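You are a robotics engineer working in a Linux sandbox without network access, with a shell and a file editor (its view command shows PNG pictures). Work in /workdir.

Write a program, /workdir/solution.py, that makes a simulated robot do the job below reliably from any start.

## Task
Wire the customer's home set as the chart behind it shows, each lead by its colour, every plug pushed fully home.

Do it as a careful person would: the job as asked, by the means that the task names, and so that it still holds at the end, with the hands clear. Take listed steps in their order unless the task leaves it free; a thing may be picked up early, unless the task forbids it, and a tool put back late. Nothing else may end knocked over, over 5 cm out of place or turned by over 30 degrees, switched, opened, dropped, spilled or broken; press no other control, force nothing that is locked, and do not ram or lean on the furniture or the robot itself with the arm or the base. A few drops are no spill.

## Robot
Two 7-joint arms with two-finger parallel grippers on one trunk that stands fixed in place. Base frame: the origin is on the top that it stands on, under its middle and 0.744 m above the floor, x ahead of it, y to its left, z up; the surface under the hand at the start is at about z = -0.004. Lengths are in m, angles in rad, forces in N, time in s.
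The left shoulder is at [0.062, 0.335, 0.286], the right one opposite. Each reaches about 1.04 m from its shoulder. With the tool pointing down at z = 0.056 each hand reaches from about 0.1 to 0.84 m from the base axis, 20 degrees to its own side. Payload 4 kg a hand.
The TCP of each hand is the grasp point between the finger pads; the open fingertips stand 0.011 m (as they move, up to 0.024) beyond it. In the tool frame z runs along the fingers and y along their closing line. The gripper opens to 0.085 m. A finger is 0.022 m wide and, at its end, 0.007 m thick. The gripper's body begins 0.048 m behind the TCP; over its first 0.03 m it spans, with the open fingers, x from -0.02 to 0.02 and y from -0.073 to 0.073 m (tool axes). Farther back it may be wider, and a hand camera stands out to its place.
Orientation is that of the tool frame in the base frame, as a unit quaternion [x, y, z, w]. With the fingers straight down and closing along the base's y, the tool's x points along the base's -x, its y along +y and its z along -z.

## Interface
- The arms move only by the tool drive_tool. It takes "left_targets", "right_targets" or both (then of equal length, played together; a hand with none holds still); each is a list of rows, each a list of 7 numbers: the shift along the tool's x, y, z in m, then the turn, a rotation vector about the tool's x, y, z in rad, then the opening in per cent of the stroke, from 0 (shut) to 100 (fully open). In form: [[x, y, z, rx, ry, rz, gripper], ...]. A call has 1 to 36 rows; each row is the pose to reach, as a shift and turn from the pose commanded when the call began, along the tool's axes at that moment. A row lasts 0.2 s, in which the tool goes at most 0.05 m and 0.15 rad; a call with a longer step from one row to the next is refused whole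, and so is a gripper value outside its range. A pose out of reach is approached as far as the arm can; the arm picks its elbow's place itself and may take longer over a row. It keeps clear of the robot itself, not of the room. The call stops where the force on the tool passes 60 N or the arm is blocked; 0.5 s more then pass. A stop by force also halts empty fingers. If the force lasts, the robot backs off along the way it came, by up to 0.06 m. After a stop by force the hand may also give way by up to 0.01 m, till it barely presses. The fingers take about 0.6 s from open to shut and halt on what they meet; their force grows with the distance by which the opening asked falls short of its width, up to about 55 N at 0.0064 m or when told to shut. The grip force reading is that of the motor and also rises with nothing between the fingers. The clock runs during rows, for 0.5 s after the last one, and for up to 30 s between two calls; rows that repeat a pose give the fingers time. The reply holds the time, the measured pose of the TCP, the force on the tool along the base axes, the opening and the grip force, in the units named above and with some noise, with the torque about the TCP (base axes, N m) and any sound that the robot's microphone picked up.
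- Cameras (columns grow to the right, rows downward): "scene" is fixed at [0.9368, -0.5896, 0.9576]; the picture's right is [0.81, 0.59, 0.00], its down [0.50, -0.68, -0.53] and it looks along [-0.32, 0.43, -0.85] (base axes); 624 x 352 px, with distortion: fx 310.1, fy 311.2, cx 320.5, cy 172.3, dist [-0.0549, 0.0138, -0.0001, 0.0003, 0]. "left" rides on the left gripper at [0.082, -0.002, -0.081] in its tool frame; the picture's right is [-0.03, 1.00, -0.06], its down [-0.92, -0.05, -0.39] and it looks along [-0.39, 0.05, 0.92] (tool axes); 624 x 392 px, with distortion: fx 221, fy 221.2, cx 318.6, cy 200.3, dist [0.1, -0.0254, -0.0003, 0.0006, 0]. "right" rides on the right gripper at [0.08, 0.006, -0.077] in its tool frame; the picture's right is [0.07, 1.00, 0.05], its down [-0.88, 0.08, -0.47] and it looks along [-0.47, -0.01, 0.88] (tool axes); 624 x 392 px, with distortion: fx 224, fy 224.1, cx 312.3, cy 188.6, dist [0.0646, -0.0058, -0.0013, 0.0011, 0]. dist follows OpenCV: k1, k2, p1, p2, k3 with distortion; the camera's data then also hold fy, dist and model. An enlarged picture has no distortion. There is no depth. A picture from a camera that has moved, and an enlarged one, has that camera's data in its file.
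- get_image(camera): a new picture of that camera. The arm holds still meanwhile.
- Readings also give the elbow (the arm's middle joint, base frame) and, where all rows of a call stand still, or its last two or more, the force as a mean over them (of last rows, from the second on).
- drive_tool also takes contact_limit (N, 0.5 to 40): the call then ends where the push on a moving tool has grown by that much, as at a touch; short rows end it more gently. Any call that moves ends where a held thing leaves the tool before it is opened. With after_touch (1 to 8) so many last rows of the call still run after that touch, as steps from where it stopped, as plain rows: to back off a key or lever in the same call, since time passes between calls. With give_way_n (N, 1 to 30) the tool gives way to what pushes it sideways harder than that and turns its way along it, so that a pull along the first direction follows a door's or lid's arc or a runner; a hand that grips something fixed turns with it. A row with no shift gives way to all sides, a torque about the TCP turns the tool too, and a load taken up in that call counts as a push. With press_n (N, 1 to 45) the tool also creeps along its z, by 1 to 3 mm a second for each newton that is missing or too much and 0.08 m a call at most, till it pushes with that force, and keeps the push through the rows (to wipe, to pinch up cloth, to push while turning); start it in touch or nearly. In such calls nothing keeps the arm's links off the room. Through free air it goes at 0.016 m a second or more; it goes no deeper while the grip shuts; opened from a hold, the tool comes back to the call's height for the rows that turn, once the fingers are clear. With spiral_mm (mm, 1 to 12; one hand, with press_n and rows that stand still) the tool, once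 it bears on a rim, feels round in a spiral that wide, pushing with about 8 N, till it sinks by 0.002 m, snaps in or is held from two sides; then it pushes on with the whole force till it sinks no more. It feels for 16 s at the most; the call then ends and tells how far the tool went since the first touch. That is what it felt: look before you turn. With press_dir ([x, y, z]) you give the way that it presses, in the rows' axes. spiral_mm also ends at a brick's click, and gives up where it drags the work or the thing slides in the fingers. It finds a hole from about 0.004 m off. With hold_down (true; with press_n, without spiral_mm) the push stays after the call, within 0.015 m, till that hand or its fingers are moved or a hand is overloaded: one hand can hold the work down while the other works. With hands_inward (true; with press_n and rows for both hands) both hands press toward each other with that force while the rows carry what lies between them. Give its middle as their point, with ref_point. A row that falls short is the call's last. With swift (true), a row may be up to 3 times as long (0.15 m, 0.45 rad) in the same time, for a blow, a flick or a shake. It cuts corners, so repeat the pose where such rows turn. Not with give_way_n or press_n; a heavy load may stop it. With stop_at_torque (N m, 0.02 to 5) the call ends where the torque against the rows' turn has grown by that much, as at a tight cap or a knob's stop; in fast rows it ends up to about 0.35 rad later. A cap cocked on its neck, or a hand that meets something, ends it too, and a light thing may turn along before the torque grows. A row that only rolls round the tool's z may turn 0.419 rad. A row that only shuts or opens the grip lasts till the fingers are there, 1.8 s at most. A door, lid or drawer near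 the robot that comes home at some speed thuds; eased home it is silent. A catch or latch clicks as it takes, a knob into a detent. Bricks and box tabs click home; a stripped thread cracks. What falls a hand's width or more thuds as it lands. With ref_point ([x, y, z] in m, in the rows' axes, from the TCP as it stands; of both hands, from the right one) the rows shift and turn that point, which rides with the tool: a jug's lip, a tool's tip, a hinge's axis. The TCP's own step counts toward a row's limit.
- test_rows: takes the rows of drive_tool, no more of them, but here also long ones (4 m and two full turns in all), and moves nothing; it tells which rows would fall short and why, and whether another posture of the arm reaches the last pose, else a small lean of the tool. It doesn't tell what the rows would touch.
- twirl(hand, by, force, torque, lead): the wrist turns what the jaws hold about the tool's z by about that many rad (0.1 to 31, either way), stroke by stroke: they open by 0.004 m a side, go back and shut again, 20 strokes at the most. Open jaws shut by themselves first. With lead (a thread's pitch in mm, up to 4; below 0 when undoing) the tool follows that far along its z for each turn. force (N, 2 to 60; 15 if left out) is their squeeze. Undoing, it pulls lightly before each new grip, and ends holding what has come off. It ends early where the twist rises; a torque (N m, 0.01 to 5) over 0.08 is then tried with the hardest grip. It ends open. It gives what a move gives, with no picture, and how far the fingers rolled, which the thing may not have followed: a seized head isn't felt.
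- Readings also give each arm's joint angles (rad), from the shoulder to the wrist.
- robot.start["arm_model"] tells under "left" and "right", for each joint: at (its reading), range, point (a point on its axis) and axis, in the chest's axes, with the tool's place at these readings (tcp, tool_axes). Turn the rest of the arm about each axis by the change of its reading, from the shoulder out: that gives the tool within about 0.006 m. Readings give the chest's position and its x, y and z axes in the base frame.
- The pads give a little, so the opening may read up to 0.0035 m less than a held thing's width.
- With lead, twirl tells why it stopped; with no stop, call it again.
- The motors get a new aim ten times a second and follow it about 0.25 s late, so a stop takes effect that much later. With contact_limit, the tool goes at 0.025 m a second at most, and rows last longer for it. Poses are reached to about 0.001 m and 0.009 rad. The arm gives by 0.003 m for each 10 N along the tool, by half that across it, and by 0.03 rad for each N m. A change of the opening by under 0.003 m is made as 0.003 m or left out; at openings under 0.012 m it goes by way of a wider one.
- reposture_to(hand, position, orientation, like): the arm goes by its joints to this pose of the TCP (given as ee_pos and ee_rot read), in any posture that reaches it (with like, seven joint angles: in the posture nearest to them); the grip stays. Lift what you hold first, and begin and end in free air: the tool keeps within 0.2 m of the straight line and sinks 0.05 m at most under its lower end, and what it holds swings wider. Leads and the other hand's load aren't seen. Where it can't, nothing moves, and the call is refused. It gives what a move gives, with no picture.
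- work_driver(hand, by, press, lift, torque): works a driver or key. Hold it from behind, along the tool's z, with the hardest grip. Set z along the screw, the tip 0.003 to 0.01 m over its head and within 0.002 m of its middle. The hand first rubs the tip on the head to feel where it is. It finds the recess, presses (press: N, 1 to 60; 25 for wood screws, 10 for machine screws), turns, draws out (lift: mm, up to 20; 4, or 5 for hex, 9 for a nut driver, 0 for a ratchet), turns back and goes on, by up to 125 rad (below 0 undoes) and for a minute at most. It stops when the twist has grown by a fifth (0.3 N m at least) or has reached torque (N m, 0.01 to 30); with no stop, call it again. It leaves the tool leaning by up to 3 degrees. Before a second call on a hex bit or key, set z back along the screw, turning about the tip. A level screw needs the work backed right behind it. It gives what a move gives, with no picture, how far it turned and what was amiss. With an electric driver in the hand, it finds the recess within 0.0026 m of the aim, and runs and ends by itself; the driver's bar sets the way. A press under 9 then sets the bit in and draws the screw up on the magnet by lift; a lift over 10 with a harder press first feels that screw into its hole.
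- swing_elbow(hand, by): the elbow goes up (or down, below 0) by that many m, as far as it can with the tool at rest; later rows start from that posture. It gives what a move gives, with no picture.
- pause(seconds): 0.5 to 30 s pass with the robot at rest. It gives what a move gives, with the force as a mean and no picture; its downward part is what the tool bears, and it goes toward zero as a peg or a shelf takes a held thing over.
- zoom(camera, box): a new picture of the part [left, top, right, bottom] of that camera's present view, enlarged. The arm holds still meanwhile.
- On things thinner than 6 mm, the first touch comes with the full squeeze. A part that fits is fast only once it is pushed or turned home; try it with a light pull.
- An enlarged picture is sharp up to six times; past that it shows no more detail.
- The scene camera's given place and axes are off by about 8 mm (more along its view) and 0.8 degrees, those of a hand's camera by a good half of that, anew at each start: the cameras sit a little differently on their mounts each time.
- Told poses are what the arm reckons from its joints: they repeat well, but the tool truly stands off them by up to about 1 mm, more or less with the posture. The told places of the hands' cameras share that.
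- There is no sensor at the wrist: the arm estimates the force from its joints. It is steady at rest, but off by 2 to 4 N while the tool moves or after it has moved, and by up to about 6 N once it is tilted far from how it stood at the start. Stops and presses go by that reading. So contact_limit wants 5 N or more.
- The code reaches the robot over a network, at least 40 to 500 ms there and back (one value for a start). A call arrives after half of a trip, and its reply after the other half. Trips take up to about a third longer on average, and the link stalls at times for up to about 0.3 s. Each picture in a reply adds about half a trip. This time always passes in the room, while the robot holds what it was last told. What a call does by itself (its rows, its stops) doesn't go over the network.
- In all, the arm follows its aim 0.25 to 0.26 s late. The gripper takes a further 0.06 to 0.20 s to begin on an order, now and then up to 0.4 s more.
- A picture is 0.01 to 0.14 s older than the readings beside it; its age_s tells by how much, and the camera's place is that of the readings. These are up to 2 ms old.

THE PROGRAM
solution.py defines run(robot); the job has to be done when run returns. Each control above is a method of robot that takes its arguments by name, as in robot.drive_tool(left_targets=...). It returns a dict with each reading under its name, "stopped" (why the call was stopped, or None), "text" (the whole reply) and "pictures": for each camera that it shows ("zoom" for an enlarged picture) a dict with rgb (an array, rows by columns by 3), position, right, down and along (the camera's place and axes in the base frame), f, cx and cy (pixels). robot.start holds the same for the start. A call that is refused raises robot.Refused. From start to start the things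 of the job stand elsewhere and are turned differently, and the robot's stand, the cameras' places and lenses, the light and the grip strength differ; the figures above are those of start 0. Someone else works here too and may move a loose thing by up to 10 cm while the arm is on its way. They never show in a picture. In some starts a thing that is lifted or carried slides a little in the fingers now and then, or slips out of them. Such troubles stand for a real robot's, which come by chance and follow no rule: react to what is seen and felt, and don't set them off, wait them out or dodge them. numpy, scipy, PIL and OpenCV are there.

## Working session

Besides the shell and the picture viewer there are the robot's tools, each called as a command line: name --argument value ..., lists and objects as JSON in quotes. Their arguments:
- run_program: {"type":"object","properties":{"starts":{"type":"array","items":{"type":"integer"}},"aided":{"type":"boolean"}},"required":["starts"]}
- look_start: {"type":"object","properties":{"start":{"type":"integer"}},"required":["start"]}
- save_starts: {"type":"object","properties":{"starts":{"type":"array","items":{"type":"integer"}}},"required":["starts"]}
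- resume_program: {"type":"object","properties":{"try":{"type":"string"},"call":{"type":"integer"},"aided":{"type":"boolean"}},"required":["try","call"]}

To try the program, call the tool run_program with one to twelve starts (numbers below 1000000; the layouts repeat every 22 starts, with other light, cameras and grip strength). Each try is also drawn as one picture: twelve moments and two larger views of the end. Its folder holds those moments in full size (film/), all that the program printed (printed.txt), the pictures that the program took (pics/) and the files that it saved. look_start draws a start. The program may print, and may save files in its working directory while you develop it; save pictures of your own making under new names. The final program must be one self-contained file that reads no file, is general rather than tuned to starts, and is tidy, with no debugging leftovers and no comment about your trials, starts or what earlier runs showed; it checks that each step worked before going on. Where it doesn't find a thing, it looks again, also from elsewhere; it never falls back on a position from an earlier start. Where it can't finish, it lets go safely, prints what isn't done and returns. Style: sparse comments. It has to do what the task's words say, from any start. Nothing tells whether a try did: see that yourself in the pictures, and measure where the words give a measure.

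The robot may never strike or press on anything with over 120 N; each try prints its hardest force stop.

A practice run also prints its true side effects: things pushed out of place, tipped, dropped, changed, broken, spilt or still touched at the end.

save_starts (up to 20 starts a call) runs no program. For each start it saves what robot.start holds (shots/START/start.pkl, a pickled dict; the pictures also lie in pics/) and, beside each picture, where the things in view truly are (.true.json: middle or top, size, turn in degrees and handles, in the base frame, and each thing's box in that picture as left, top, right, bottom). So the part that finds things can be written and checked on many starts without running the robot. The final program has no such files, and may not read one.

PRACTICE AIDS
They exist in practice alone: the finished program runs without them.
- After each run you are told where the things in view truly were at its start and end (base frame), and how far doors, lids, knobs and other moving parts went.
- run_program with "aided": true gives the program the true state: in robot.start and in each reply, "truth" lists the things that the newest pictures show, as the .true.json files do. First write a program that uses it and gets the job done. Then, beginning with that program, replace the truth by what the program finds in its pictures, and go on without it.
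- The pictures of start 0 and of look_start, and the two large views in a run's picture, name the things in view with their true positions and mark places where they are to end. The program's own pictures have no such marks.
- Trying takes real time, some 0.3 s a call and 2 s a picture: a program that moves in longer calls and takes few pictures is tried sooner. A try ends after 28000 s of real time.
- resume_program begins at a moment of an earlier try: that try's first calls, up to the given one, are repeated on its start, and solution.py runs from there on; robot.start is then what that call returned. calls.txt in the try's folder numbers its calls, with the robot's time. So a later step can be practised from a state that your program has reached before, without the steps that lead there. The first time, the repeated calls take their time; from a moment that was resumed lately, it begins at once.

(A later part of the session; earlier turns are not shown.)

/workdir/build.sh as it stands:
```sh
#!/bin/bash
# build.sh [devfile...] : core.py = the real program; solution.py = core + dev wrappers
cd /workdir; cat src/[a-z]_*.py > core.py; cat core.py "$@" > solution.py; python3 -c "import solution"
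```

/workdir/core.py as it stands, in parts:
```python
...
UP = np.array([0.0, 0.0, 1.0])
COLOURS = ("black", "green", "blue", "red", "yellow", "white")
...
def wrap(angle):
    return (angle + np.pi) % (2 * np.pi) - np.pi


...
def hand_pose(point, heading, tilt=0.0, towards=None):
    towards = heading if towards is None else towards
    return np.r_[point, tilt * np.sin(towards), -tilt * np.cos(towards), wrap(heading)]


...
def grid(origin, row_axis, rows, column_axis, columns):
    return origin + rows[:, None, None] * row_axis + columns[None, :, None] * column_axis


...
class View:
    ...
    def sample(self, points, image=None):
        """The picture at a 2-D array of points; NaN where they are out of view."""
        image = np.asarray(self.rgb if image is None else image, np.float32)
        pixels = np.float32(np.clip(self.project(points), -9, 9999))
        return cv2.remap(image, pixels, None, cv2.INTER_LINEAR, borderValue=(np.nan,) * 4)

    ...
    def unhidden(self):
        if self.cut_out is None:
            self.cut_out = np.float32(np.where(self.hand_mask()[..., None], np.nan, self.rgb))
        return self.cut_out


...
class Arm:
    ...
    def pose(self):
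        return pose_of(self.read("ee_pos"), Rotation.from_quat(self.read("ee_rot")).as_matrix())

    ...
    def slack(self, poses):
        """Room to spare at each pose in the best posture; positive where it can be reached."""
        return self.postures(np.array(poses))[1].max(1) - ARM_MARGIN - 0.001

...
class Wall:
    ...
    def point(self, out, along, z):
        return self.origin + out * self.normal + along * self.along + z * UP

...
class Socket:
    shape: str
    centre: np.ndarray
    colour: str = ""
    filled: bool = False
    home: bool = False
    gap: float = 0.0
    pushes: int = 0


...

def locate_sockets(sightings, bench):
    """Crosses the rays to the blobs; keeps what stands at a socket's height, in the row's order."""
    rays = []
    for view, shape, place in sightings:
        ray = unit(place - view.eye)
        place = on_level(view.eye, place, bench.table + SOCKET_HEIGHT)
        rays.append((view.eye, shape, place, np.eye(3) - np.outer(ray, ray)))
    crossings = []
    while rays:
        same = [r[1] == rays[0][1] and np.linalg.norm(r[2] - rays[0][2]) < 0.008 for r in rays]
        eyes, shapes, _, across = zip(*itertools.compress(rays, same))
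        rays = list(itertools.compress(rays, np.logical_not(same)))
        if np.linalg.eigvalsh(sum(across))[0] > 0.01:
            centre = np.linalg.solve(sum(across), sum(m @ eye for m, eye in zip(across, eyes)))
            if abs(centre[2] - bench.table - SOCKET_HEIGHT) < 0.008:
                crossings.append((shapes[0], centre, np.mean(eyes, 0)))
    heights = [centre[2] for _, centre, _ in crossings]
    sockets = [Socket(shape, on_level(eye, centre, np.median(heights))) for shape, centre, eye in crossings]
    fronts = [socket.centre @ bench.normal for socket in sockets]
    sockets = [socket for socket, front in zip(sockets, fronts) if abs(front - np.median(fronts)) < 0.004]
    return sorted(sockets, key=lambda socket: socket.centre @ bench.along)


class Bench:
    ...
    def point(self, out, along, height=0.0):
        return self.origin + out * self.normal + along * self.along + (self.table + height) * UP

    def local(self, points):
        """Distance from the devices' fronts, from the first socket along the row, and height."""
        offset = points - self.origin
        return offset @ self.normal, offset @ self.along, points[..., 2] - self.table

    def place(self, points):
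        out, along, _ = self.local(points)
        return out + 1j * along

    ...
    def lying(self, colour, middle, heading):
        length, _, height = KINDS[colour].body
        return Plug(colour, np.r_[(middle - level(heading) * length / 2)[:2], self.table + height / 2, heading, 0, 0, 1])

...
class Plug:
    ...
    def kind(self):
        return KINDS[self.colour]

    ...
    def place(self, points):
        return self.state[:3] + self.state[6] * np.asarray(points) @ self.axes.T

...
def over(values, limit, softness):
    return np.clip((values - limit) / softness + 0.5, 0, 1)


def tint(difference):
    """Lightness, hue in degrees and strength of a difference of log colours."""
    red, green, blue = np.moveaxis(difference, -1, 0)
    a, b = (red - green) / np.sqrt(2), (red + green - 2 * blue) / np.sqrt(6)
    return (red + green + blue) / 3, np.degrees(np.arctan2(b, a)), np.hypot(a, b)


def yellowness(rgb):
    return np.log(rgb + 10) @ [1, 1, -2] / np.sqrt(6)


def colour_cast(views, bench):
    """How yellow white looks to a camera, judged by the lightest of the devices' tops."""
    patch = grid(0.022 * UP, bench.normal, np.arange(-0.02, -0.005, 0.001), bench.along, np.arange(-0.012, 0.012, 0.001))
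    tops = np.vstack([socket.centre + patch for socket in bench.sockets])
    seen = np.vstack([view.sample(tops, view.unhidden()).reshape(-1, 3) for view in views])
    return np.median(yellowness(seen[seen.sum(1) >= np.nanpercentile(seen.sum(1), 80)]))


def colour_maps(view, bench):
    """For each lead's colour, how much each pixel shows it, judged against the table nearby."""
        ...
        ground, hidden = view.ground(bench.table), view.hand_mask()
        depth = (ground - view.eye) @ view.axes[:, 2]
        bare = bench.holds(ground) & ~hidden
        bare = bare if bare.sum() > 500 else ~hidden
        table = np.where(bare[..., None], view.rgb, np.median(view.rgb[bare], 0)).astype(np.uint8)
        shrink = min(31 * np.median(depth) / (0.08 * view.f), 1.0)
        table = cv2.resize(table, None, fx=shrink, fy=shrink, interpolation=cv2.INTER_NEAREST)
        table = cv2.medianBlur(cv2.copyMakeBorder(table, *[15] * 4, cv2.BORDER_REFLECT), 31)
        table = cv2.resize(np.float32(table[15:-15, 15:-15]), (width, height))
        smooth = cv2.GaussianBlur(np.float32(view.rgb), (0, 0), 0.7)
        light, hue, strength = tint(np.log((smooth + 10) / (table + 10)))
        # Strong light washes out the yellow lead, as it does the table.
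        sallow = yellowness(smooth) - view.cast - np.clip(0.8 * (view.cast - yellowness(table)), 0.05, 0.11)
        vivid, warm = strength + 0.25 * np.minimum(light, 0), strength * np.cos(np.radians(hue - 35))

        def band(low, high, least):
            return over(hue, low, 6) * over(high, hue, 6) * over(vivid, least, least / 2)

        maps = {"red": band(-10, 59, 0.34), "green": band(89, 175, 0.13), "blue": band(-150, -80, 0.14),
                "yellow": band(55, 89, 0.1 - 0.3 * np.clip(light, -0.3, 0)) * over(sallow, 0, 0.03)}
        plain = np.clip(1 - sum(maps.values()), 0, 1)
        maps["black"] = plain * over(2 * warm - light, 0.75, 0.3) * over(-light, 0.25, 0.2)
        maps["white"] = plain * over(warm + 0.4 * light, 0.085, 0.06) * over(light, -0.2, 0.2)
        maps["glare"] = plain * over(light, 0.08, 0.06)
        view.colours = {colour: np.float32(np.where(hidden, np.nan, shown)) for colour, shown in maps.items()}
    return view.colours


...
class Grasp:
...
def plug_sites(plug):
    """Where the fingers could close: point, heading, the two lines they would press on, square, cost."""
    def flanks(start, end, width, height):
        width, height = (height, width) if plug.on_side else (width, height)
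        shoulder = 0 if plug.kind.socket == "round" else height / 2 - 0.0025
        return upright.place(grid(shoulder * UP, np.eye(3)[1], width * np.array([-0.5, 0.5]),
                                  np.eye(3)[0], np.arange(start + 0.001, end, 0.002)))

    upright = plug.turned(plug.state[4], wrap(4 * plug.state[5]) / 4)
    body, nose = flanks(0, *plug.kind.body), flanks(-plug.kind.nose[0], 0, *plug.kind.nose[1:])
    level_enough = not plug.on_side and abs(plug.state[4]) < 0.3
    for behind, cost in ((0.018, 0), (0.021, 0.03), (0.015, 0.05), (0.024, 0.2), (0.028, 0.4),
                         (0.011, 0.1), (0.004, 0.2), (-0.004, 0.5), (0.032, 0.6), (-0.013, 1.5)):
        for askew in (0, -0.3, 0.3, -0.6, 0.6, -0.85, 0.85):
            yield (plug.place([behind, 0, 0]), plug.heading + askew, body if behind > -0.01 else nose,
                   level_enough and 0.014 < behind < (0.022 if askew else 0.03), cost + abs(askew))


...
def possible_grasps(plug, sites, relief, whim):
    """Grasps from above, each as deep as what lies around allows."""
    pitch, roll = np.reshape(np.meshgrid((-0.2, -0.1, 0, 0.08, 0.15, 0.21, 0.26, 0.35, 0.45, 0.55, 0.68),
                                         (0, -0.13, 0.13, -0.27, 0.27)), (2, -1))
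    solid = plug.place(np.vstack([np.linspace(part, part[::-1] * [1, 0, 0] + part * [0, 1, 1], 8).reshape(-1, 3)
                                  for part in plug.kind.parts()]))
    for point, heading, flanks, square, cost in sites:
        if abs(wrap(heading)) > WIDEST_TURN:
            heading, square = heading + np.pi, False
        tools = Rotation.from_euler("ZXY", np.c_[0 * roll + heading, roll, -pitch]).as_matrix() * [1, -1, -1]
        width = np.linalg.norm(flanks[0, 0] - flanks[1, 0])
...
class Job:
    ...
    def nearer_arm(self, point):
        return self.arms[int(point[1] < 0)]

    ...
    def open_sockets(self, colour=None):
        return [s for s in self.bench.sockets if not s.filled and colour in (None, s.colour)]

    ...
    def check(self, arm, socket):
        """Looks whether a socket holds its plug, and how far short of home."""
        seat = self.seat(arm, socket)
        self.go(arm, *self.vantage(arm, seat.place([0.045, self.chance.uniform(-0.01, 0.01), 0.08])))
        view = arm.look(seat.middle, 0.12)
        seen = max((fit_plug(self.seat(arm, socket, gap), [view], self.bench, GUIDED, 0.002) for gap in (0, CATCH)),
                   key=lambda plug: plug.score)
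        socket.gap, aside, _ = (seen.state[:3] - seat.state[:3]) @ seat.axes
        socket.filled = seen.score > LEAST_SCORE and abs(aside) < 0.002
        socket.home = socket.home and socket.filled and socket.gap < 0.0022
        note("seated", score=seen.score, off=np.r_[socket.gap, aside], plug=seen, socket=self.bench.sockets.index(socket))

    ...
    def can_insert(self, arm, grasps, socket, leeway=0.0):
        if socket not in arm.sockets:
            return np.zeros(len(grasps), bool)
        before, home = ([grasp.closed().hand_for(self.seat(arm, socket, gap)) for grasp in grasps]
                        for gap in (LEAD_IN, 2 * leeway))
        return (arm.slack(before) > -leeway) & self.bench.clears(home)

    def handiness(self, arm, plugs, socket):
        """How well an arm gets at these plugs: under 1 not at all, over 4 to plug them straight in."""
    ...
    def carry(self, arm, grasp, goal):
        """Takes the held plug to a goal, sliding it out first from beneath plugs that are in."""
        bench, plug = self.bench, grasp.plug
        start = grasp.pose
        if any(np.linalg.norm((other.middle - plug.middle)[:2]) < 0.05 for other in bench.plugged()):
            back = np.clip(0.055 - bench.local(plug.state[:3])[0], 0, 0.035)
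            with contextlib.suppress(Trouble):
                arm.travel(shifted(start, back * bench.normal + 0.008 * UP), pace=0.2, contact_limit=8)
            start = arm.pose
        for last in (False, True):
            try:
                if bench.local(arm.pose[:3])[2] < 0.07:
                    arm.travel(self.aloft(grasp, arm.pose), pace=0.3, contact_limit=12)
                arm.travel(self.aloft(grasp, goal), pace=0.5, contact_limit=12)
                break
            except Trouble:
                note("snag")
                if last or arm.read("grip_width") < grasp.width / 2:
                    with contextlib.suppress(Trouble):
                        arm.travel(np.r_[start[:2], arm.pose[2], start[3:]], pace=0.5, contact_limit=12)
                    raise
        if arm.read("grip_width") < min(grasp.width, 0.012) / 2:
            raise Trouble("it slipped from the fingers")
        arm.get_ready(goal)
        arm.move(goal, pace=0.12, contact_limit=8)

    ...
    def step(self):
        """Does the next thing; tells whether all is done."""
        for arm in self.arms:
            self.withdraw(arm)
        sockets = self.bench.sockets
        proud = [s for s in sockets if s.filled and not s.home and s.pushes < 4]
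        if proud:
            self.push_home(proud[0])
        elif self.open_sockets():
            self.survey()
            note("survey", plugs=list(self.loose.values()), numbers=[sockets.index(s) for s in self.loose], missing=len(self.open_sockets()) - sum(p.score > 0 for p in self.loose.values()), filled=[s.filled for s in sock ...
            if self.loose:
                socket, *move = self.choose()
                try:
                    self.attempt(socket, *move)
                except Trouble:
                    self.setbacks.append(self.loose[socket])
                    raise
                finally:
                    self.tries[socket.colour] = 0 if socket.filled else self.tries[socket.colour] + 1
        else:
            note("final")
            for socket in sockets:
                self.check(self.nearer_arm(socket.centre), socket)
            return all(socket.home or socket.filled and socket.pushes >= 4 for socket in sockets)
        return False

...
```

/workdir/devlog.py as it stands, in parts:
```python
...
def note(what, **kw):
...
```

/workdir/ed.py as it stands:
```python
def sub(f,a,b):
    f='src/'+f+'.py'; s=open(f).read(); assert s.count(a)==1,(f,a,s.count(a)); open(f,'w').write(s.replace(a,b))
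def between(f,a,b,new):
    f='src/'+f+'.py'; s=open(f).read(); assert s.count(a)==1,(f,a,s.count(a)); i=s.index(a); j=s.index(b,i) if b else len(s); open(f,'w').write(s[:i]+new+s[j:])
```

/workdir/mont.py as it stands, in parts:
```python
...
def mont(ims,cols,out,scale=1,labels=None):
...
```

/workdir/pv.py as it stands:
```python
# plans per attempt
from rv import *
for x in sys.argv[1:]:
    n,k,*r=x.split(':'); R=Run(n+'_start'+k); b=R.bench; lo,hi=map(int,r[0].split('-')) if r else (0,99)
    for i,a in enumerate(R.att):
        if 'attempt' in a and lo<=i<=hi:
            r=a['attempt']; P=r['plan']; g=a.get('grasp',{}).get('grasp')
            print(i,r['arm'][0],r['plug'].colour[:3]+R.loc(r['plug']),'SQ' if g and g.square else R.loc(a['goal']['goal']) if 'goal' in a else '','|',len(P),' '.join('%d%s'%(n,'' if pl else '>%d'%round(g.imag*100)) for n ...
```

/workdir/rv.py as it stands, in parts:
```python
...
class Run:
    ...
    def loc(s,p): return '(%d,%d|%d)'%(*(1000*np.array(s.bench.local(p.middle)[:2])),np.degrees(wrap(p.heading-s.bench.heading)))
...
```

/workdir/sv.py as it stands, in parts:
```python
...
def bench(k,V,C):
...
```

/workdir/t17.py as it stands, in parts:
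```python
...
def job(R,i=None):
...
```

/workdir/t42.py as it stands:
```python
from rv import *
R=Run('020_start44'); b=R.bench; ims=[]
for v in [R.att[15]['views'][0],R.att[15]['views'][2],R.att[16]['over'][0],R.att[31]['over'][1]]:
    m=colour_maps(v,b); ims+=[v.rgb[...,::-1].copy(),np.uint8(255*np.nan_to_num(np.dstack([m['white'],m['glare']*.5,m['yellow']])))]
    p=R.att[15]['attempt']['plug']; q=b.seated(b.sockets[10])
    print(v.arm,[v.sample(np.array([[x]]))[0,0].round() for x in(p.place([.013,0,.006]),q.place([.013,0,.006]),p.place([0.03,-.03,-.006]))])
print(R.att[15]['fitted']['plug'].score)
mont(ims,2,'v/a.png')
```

View /workdir/v/a.png

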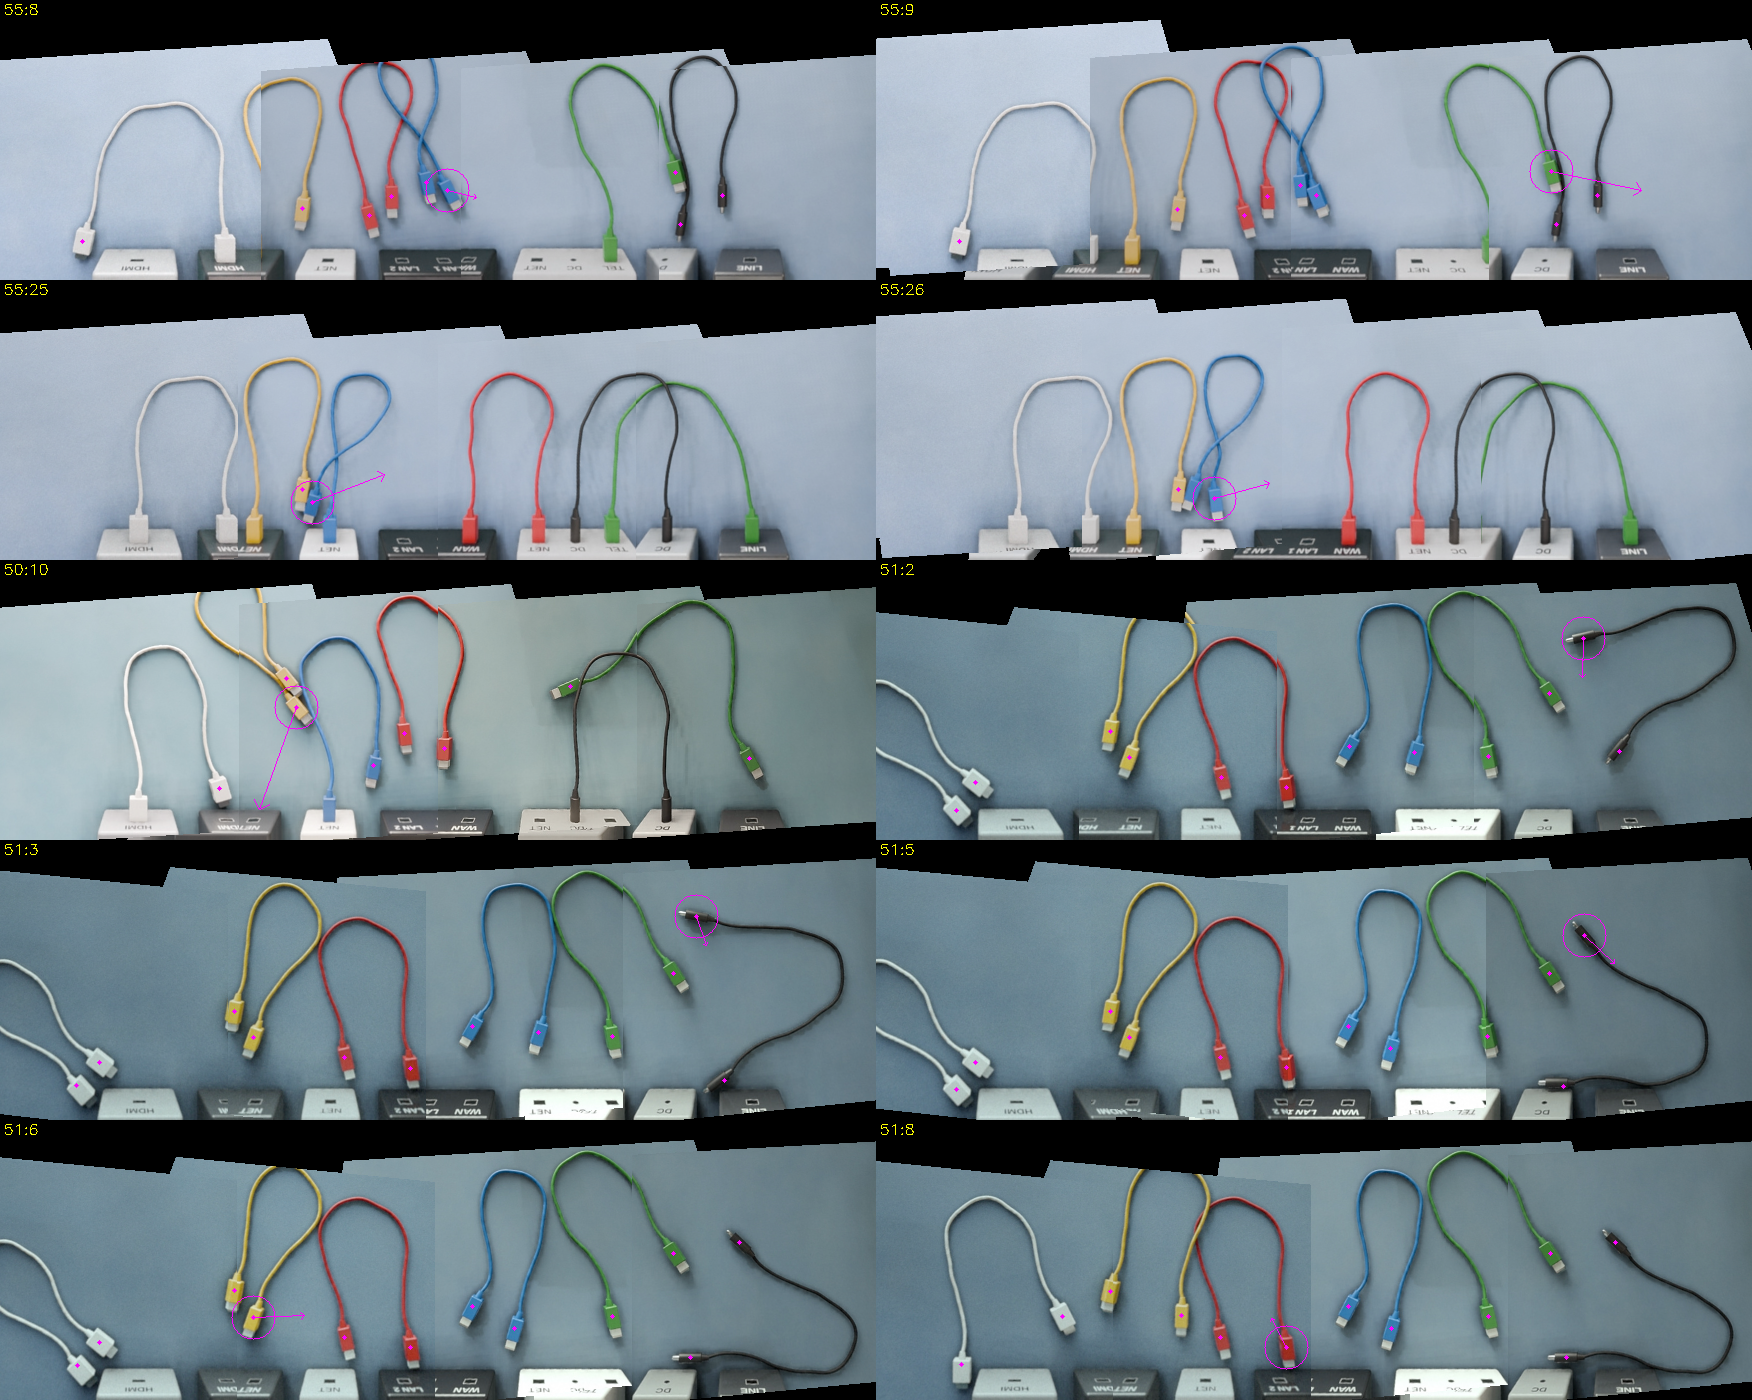

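```bash
cd /workdir && python - <<'EOF'
from ed import *
sub('e_socket','''    gap: float = 0.0
''','''    tugged: bool = False
    gap: float = 0.0
''')
sub('i_job','''                note("snag")
''','''                note("snag")
                for socket in bench.sockets:
                    socket.tugged |= socket.filled and abs(bench.local(socket.centre)[1] - bench.local(arm.pose[:3])[1]) < 0.15
''')
sub('i_job','''        socket.home = socket.home and socket.filled and socket.gap < 0.0022
''','''        socket.home, socket.tugged = socket.home and socket.filled and socket.gap < 0.0022, False
''')
sub('i_job','''        proud = [s for s in sockets''','''        for socket in sockets:
            if socket.tugged:
                self.check(self.nearer_arm(socket.centre), socket)
        proud = [s for s in sockets''')
EOF
./build.sh devlog.py; python t39.py 020:54:21,23,26,27,32,35,42,43,48,49 020:59:26,27,29,33,35 020:44:15,19,21 020:53:18
```

```text
54 21 red (37,330|33) s0.98 SQ c0.3 w14 o17 x21 z7.2 t0.15/-0.00 ask0.0  2s
54 23 red (33,315|40) s1.01 SQ c0.7 w14 o38 x18 z3.7 t0.15/0.00 ask-0.6  2s
54 26 yel (23,508|-39) s0.81 SQ c0.6 w14 o40 x21 z1.3 t0.08/0.00 ask0.6  2s
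54 27 yel (74,547|-42) s0.82 (64,454|-4)[-0.01 -0.22 -0.07] c2.2 w3 o18 x49 z10.6 t0.21/-0.00 ask0.0  3s
54 32 red (19,452|-39) s1.01 (57,315|-4)[-0.01 -0.4  -0.22] c2.2 w3 o16 x44 z10.5 t0.00/0.00 ask-0.1  2s
54 35 red (26,342|-12) s1.03 SQ c0.6 w14 o29 x21 z10.1 t0.21/0.00 ask0.3  2s
54 42 red (36,320|-1) s1.01 SQ c0.1 w14 o23 x18 z6.3 t0.21/-0.00 ask0.0  2s
54 43 red (45,323|6) s1.00 SQ c0.1 w14 o23 x18 z6.3 t0.21/0.00 ask0.0  2s
54 48 red (33,309|8) s1.00 SQ c0.1 w14 o23 x18 z5.5 t0.15/-0.00 ask0.0  2s
54 49 red (47,310|13) s0.98 SQ c0.1 w14 o23 x18 z6.4 t0.21/0.00 ask0.0  2s
59 26 yel (45,645|-34) s0.78 SQ c3.5 w14 o28 x22 z3.2 t0.26/-0.00 ask0.3  1s
59 27 yel (80,681|-61) s0.89 (48,591|-5)[-0.04 -0.22 -0.27] c1.9 w14 o22 x4 z5.2 t0.43/0.00 ask0.0  2s
59 29 yel (65,580|-40) s0.91 (67,585|-3)[-0.06 -0.39 -0.23] c1.7 w14 o20 x16 z4.2 t0.34/-0.00 ask0.0  2s
59 33 yel (81,594|-45) s0.88 (35,592|-4)[-0.04 -0.22 -0.24] c1.7 w14 o20 x18 z5.2 t0.43/0.00 ask0.0  2s
59 35 yel (66,591|-25) s0.92 (64,592|-2)[-0.06 -0.39 -0.21] c1.7 w14 o20 x19 z4.2 t0.34/-0.00 ask0.0  2s
44 15 yel (50,599|-10) s0.49 SQ c0.1 w14 o20 x21 z2.7 t0.21/0.00 ask0.0  2s
44 19 yel (78,591|-138) s0.47 (67,549|-63)[ 0.  -0.1  2.1] c1.6 w14 o22 x15 z7.2 t0.21/-0.00 ask-3.1  2s
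44 21 yel (76,559|-95) s0.66 (143,577|-84)[ 0.03 -0.8  -1.47] c1.8 w12 o20 x17 z6.4 t0.08/-0.13 ask-0.0  2s
53 18 gre (64,203|-33) s0.81 SQ c0.0 w14 o20 x18 z1.3 t0.08/-0.00 ask0.0  2s
```

```bash
cd /workdir && cat > t45.py <<'EOF'
from t17 import *
R=Run('020_start59'); b=R.bench; j=job(R); s=b.sockets[9]
print(b.heading,j.wall.origin,j.wall.top,b.table)
for arm in j.arms:
  for al in(.5,.54,.58,.62,.66):
    print(arm.name,al,round(b.point(.05,al)[1],3),[np.round(j.handiness(arm,[b.lying('yellow',b.point(o,al),b.heading+h) for o in(.035,.05,.065,.08)],s),1) for h in(-.7,0)])
  p=b.lying('yellow',b.point(.065,.58),b.heading)
  for be in(.018,.024,.028): print(be,[(t,bool(j.can_insert(arm,[Grasp(hand_pose(p.place([be-.02*t,0,.02]),p.heading,t),p,.0146,.02,True)],s)[0]),round(1000*arm.slack([hand_pose(p.place([be-.02*t,0,.02]),p.heading,t)])[0],1)) for t in(.15,.21,.26,.3,.35)])
EOF
python t45.py; python t42.py >/dev/null
```

```text
-0.16280473151803018 [ 0.381 -0.063  0.   ] 0.389 -0.009648450492398791
left 0.5 -0.137 [array([-9., -9., -9., -9.]), array([-9., -9., -9., -9.])]
left 0.54 -0.097 [array([0.8, 1.8, 0.8, 0.8]), array([-0.2,  0.8,  0.8,  0.8])]
left 0.58 -0.058 [array([7. , 1.8, 1.8, 1.8]), array([0.8, 0.8, 0.8, 0.8])]
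left 0.62 -0.018 [array([7.1, 7. , 1.8, 1.8]), array([7.1, 7. , 1.8, 1.8])]
left 0.66 0.021 [array([7.3, 7.1, 7. , 1.8]), array([7.3, 7. , 7. , 1.8])]
0.018 [(0.15, False, np.float64(-48.5)), (0.21, False, np.float64(-29.9)), (0.26, False, np.float64(-18.7)), (0.3, False, np.float64(-9.3)), (0.35, False, np.float64(-4.0))]
0.024 [(0.15, False, np.float64(-49.0)), (0.21, True, np.float64(-38.4)), (0.26, True, np.float64(-22.8)), (0.3, True, np.float64(-15.3)), (0.35, False, np.float64(-5.9))]
0.028 [(0.15, False, np.float64(-49.0)), (0.21, True, np.float64(-44.4)), (0.26, True, np.float64(-26.3)), (0.3, True, np.float64(-18.6)), (0.35, False, np.float64(-7.6))]
right 0.5 -0.137 [array([7.5, 7.5, 7.3, 6.2]), array([7.5, 7.4, 7.3, 7.1])]
right 0.54 -0.097 [array([6.4, 6.3, 6.2, 6. ]), array([7.4, 7.3, 7.2, 7. ])]
right 0.58 -0.058 [array([6.3, 6.1, 6. , 0.8]), array([7.2, 7.1, 7. , 1.8])]
right 0.62 -0.018 [array([5. , 0.8, 0.8, 0.8]), array([6. , 0.8, 1.8, 1.8])]
right 0.66 0.021 [array([-0.2,  0.8,  0.8,  0.8]), array([-0.2,  0.8,  0.8,  0.8])]
0.018 [(0.15, True, np.float64(-9.9)), (0.21, False, np.float64(-0.5)), (0.26, False, np.float64(9.0)), (0.3, False, np.float64(9.3)), (0.35, False, np.float64(13.0))]
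0.024 [(0.15, True, np.float64(-13.9)), (0.21, True, np.float64(-4.8)), (0.26, True, np.float64(5.0)), (0.3, True, np.float64(9.2)), (0.35, False, np.float64(11.0))]
0.028 [(0.15, True, np.float64(-17.3)), (0.21, True, np.float64(-7.8)), (0.26, True, np.float64(2.2)), (0.3, True, np.float64(8.9)), (0.35, False, np.float64(8.7))]
```

View /workdir/v/a.png

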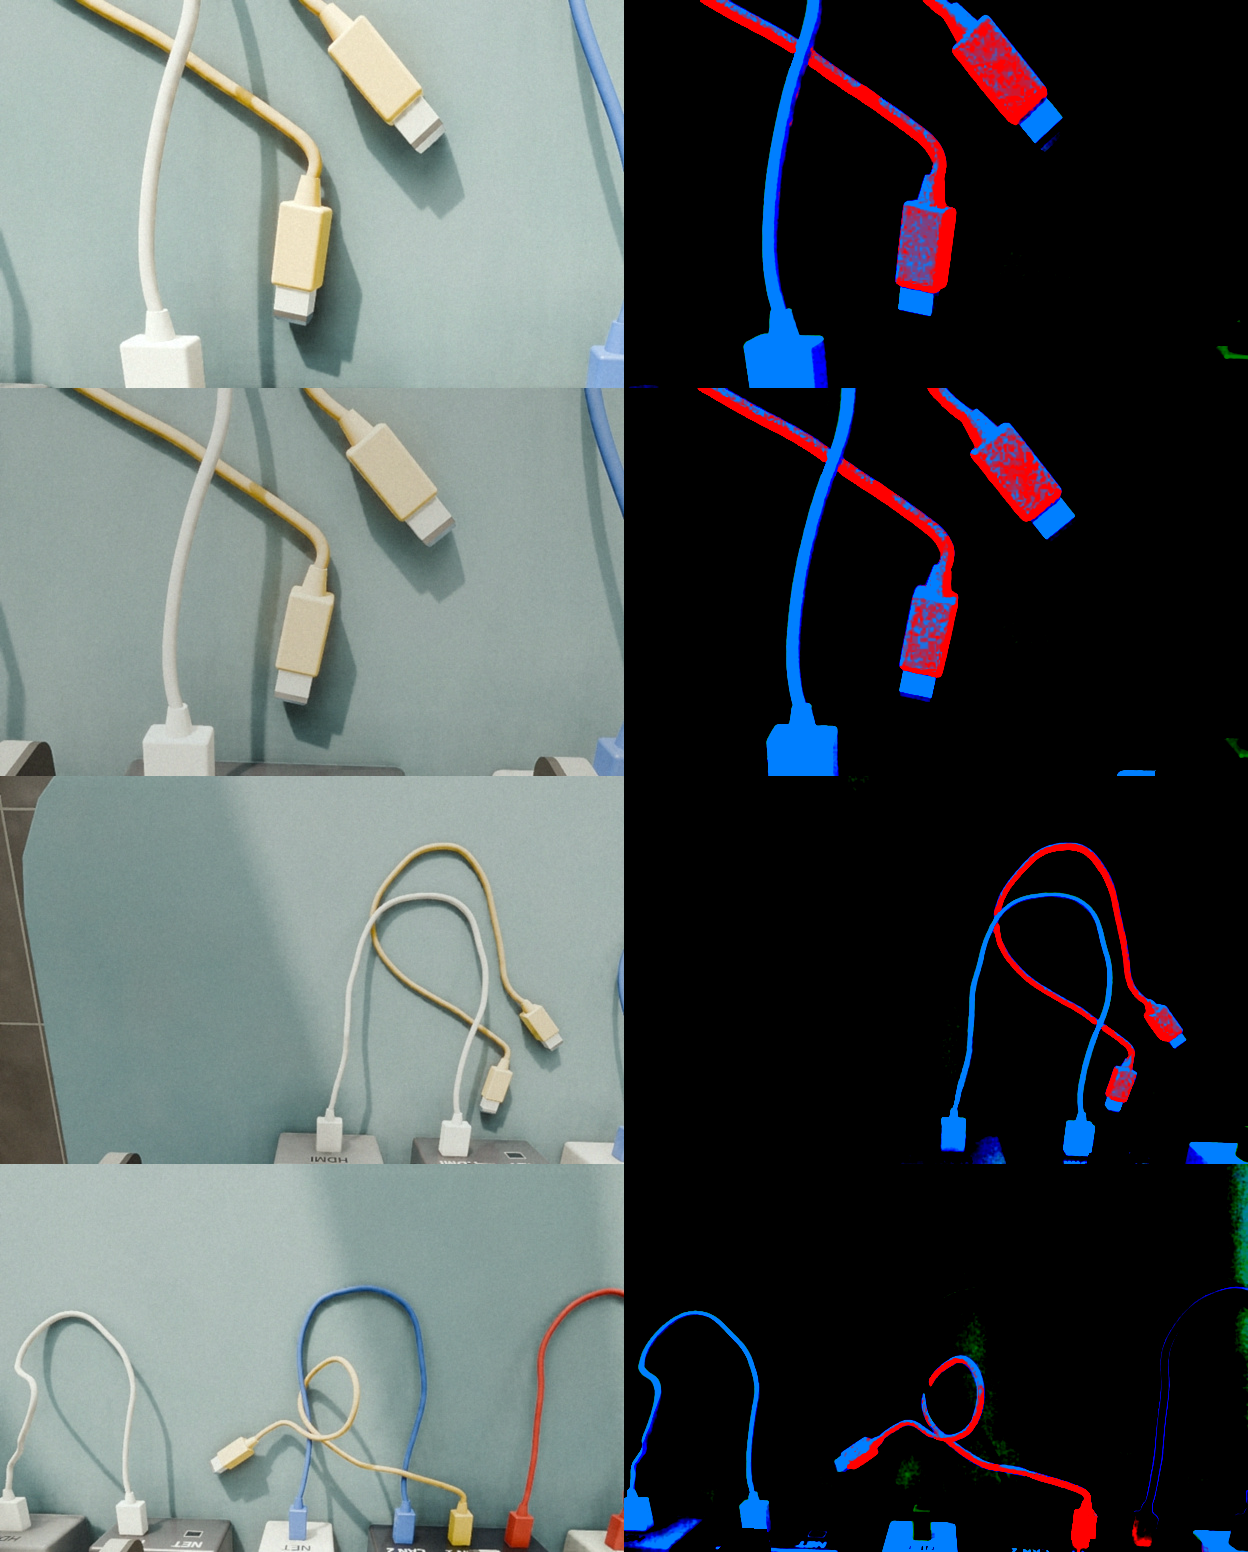

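```bash
cd /workdir && python - <<'EOF'
from ed import *
between('f_plug','def yellowness(rgb):','    patch = grid(','''def colour_cast(views, bench):
    """The log colour of white to a camera, judged by the lightest of the devices' tops."""
''')
sub('f_plug','''    return np.median(yellowness(seen[seen.sum(1) >= np.nanpercentile(seen.sum(1), 80)]))''','''    lightest = np.log(seen[seen.sum(1) >= np.nanpercentile(seen.sum(1), 80)] + 10)
    return np.median(lightest - lightest[:, 1:2], 0)''')
between('f_plug','        table = cv2.resize(np.float32(table[15','        vivid, warm =','''        table = np.log(cv2.resize(np.float32(table[15:-15, 15:-15]), (width, height)) + 10) - view.cast
        smooth = np.log(cv2.GaussianBlur(np.float32(view.rgb), (0, 0), 0.7) + 10) - view.cast
        light, hue, strength = tint(smooth - table)
        # Strong light washes out the yellow lead, as it does the table.
        yellow = np.array([1, 1, -2]) / np.sqrt(6)
        sallow = over(smooth @ yellow, np.clip(-0.8 * table @ yellow, 0.05, 0.11), 0.03) * over(tint(smooth)[1], 56, 6)
''')
sub('f_plug','''band(55, 89, 0.1 - 0.3 * np.clip(light, -0.3, 0)) * over(sallow, 0, 0.03)''','''band(40, 89, 0.1 - 0.3 * np.clip(light, -0.3, 0)) * sallow''')
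sub('g_grasp','(0.022 if askew else 0.03)','(0.025 if askew else 0.03)')
sub('g_grasp','0.21, 0.26, 0.35, 0.45','0.21, 0.26, 0.3, 0.37, 0.45')
EOF
./build.sh devlog.py; cat > t43.py <<'EOF'
from rv import *
import glob
for n in sorted(glob.glob('runs/0[12][089]_start*'),key=lambda x:int(x.split('start')[1])):
    if n[5:8] not in('018','019','020'): continue
    R=Run(n[5:]); b=R.bench; out=n[8:]
    if not R.att: continue
    H={c:[] for c in COLOURS}; F={c:[] for c in COLOURS}
    for a in R.att[:6:2]:
        for v in a['over'] if 'survey' in a else []:
            for p in a['survey']['plugs']:
                G=p.place(grid(p.kind.body[2]/2*UP*(p.colour!='black'),np.eye(3)[0],np.linspace(.005,.022,8),np.eye(3)[1],np.linspace(-.004,.004,5))); c=v.sample(G,v.unhidden()).reshape(-1,3)
                if p.score>.45 and np.isfinite(c).all(): H[p.colour].append(tint(np.log(np.median(c,0)+10)-v.cast)[1]); F[p.colour].append(v.sample(G,colour_maps(v,b)[p.colour]).mean())
    pc=lambda c:np.round(np.percentile(c,[0,100])).astype(int) if len(c) else None
    print(out,pc(H['red']),pc(H['yellow']),' '.join('%s%.2f'%(c[:3],np.percentile(F[c],15)) for c in COLOURS if F[c] and np.percentile(F[c],15)<.95))
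EOF
python t43.py
```

```text
_start3 [43 48] [76 78] bla0.72
_start5 [41 44] [72 73] 
_start8 [27 32] [70 72] 
_start11 [36 38] [64 78] 
_start15 [29 30] [70 73] 
_start20 [46 49] [73 74] 
_start21 [49 53] [76 77] 
_start22 [47 49] [76 78] 
_start23 [33 39] [77 79] 
_start24 [47 57] [79 80] red0.91
_start25 [27 30] [72 74] bla0.80
_start28 [29 37] [76 82] 
_start29 [42 56] [74 76] bla0.67
_start31 [46 56] [77 79] 
_start32 [35 37] [71 73] 
_start37 [37 41] [73 74] 
_start42 [32 33] [72 73] 
_start43 [41 52] [79 80] 
_start44 [41 48] [70 72] bla0.40
_start48 [33 40] [74 76] 
_start50 [34 37] [73 75] 
_start51 [33 39] [80 82] bla0.92
_start53 [41 43] [71 86] 
_start54 [28 30] [71 74] 
_start55 [31 33] [72 74] 
_start56 [42 51] [78 81] 
_start59 [47 53] [73 75] blu0.91
_start64 [34 40] None 
_start65 [45 62] [77 81] bla0.90 red0.67
```

```bash
cd /workdir && python - <<'EOF'
from ed import *
between('f_plug','        # Strong light washes out','        maps["white"] =','''        vivid, warm = strength + 0.25 * np.minimum(light, 0), strength * np.cos(np.radians(hue - 35))
        _, own_hue, own_strength = tint(smooth)
        reddish = over(57 + 10 * np.minimum(own_strength, 1), own_hue, 6)
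        # Strong light washes out the leads as it does the table.
        yellow = np.array([1, 1, -2]) / np.sqrt(6)
        sallow = over(smooth @ yellow, np.clip(-0.8 * table @ yellow, 0.05, 0.11), 0.03)
        neutral = warm / tint(table)[2].clip(0.1, 0.25)

        def band(low, high, least):
            return over(hue, low, 6) * over(high, hue, 6) * over(vivid, least, least / 2)

        maps = {"red": band(-10, 66, 0.34) * reddish, "green": band(89, 175, 0.13), "blue": band(-150, -80, 0.14),
                "yellow": band(40, 89, 0.1 - 0.3 * np.clip(light, -0.3, 0)) * sallow * (1 - reddish)}
        plain = np.clip(1 - sum(maps.values()), 0, 1)
        maps["black"] = plain * over(0.5 * neutral - light, 0.75, 0.3) * over(-light, 0.25, 0.2)
''')
EOF
./build.sh devlog.py; python t43.py | grep -E "0\.[0-9]"; cat > t46.py <<'EOF'
# colour maps of surveys
from rv import *
ims=[]
PAL=np.array([(90,90,90),(0,200,0),(255,80,0),(0,0,255),(0,230,230),(255,255,255)])
for x in sys.argv[1:]:
    n,k,i,j=x.split(':'); R=Run(n+'_start'+k); b=R.bench; a=R.att[int(i)]
    for q in j.split(','):
        v=a['over'][int(q)] if q.isdigit() else a['views'][int(q[1:])]; m=colour_maps(v,b)
        ims+=[v.rgb[...,::-1].copy(),np.uint8((np.nan_to_num(np.dstack([m[c] for c in COLOURS]))@PAL).clip(0,255))]
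mont([cv2.resize(i,None,fx=.7,fy=.7,interpolation=cv2.INTER_AREA) for i in ims],4,'v/a.png')
EOF
python t46.py 020:44:0:0,1,2,3 018:11:0:0,2 020:65:0:1 019:29:0:0
```

```text
_start3 [43 48] [76 78] bla0.88
_start25 [27 30] [72 74] bla0.81
_start29 [42 56] [74 76] bla0.72
_start44 [41 48] [70 72] bla0.60
_start51 [33 39] [80 82] bla0.93
_start59 [47 53] [73 75] blu0.91
_start65 [45 62] [77 81] bla0.90
```

View /workdir/v/a.png

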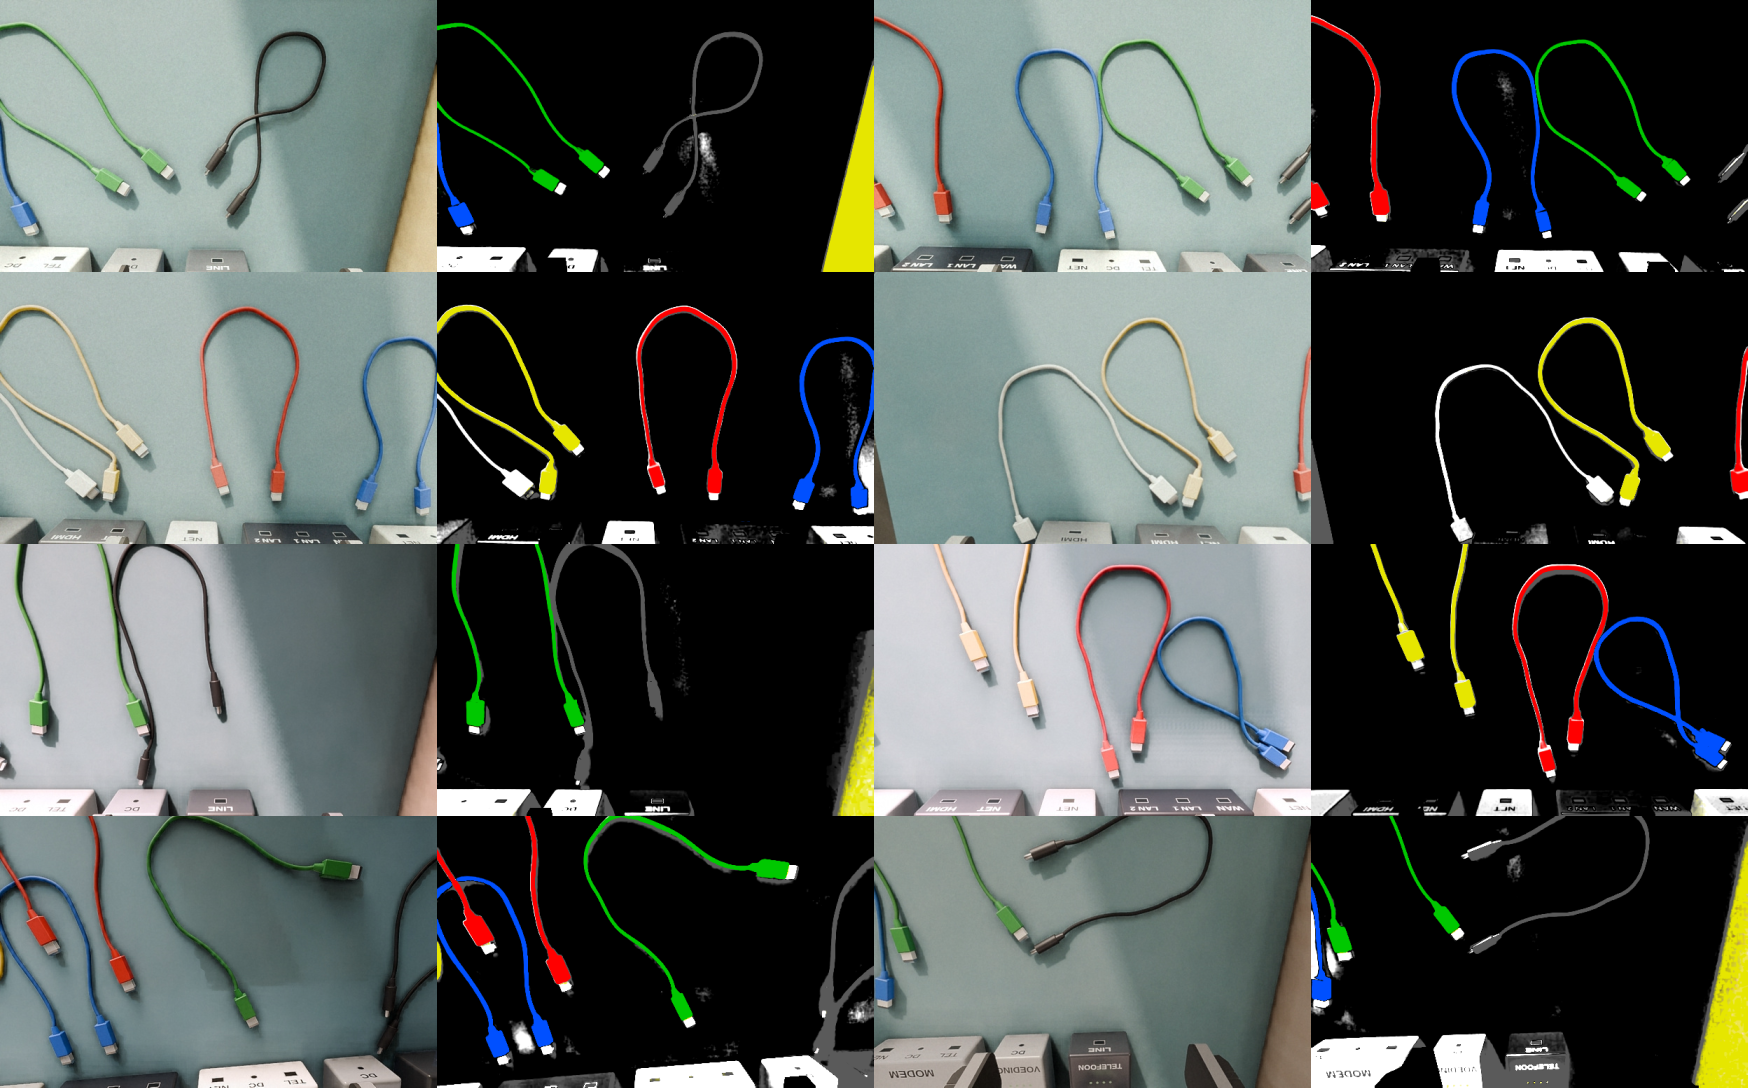

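```bash
cd /workdir && cat > t47.py <<'EOF'
# survey regression against logs
from t17 import *
import glob
for n in sorted(sum((glob.glob('runs/%s_start*'%k) for k in sys.argv[1:]),[]),key=lambda x:int(x.split('start')[1])):
    R=Run(n[5:]); b=R.bench; out=n[5:]
    for i in (0,9):
        if i>=len(R.att) or 'survey' not in R.att[i]: continue
        j=job(R,i); new=list(j.loose.values()); old=R.att[i]['survey']['plugs']
        same=lambda p,q:p.colour==q.colour and np.linalg.norm(p.middle-q.middle)<.004 and abs(wrap(p.heading-q.heading))<.3
        out+=' |%d/%d min%.2f'%(len(new),len(j.open_sockets()),min(p.score for p in new))+''.join(' +'+p.colour[:3]+R.loc(p) for p in new if not any(same(p,q) for q in old))+''.join(' -'+p.colour[:3]+R.loc(p) for p in old if not any(same(p,q) for q in new))
    print(out)
EOF
python t47.py 018 020
```

```text
018_start0
018_start3 |12/12 min0.73 |7/7 min0.55
018_start5 |12/12 min0.69 |10/10 min0.46
018_start8 |12/12 min0.85 |8/8 min0.85
018_start11 |12/12 min0.77 |9/9 min0.74
018_start15 |12/12 min0.87 |10/10 min0.68
018_start20 |12/12 min0.79 |9/9 min0.81
018_start21 |12/12 min0.72 |10/10 min0.70
020_start44 |12/12 min0.00 +whi(193,620|35) -whi(-1,786|77) |7/7 min0.00 +whi(-6,792|-2) -whi(-6,799|-25)
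020_start46
020_start48 |12/12 min0.68 |9/9 min0.65
020_start50 |12/12 min0.81 |8/8 min0.75
020_start51 |12/12 min0.40 |12/12 min0.60
020_start53 |12/12 min0.74 |10/10 min0.80
020_start54 |12/12 min0.57 |10/10 min0.84
020_start55 |12/12 min0.71 |9/9 min0.73
020_start56 |12/12 min0.89 |11/11 min0.90
020_start59 |12/12 min0.80 |11/11 min0.80
020_start64 |12/12 min0.67 +yel(68,566|1) +yel(84,621|-25)
020_start65 |12/12 min0.53 |11/11 min0.57 +bla(32,49|154) -bla(47,45|171)
```

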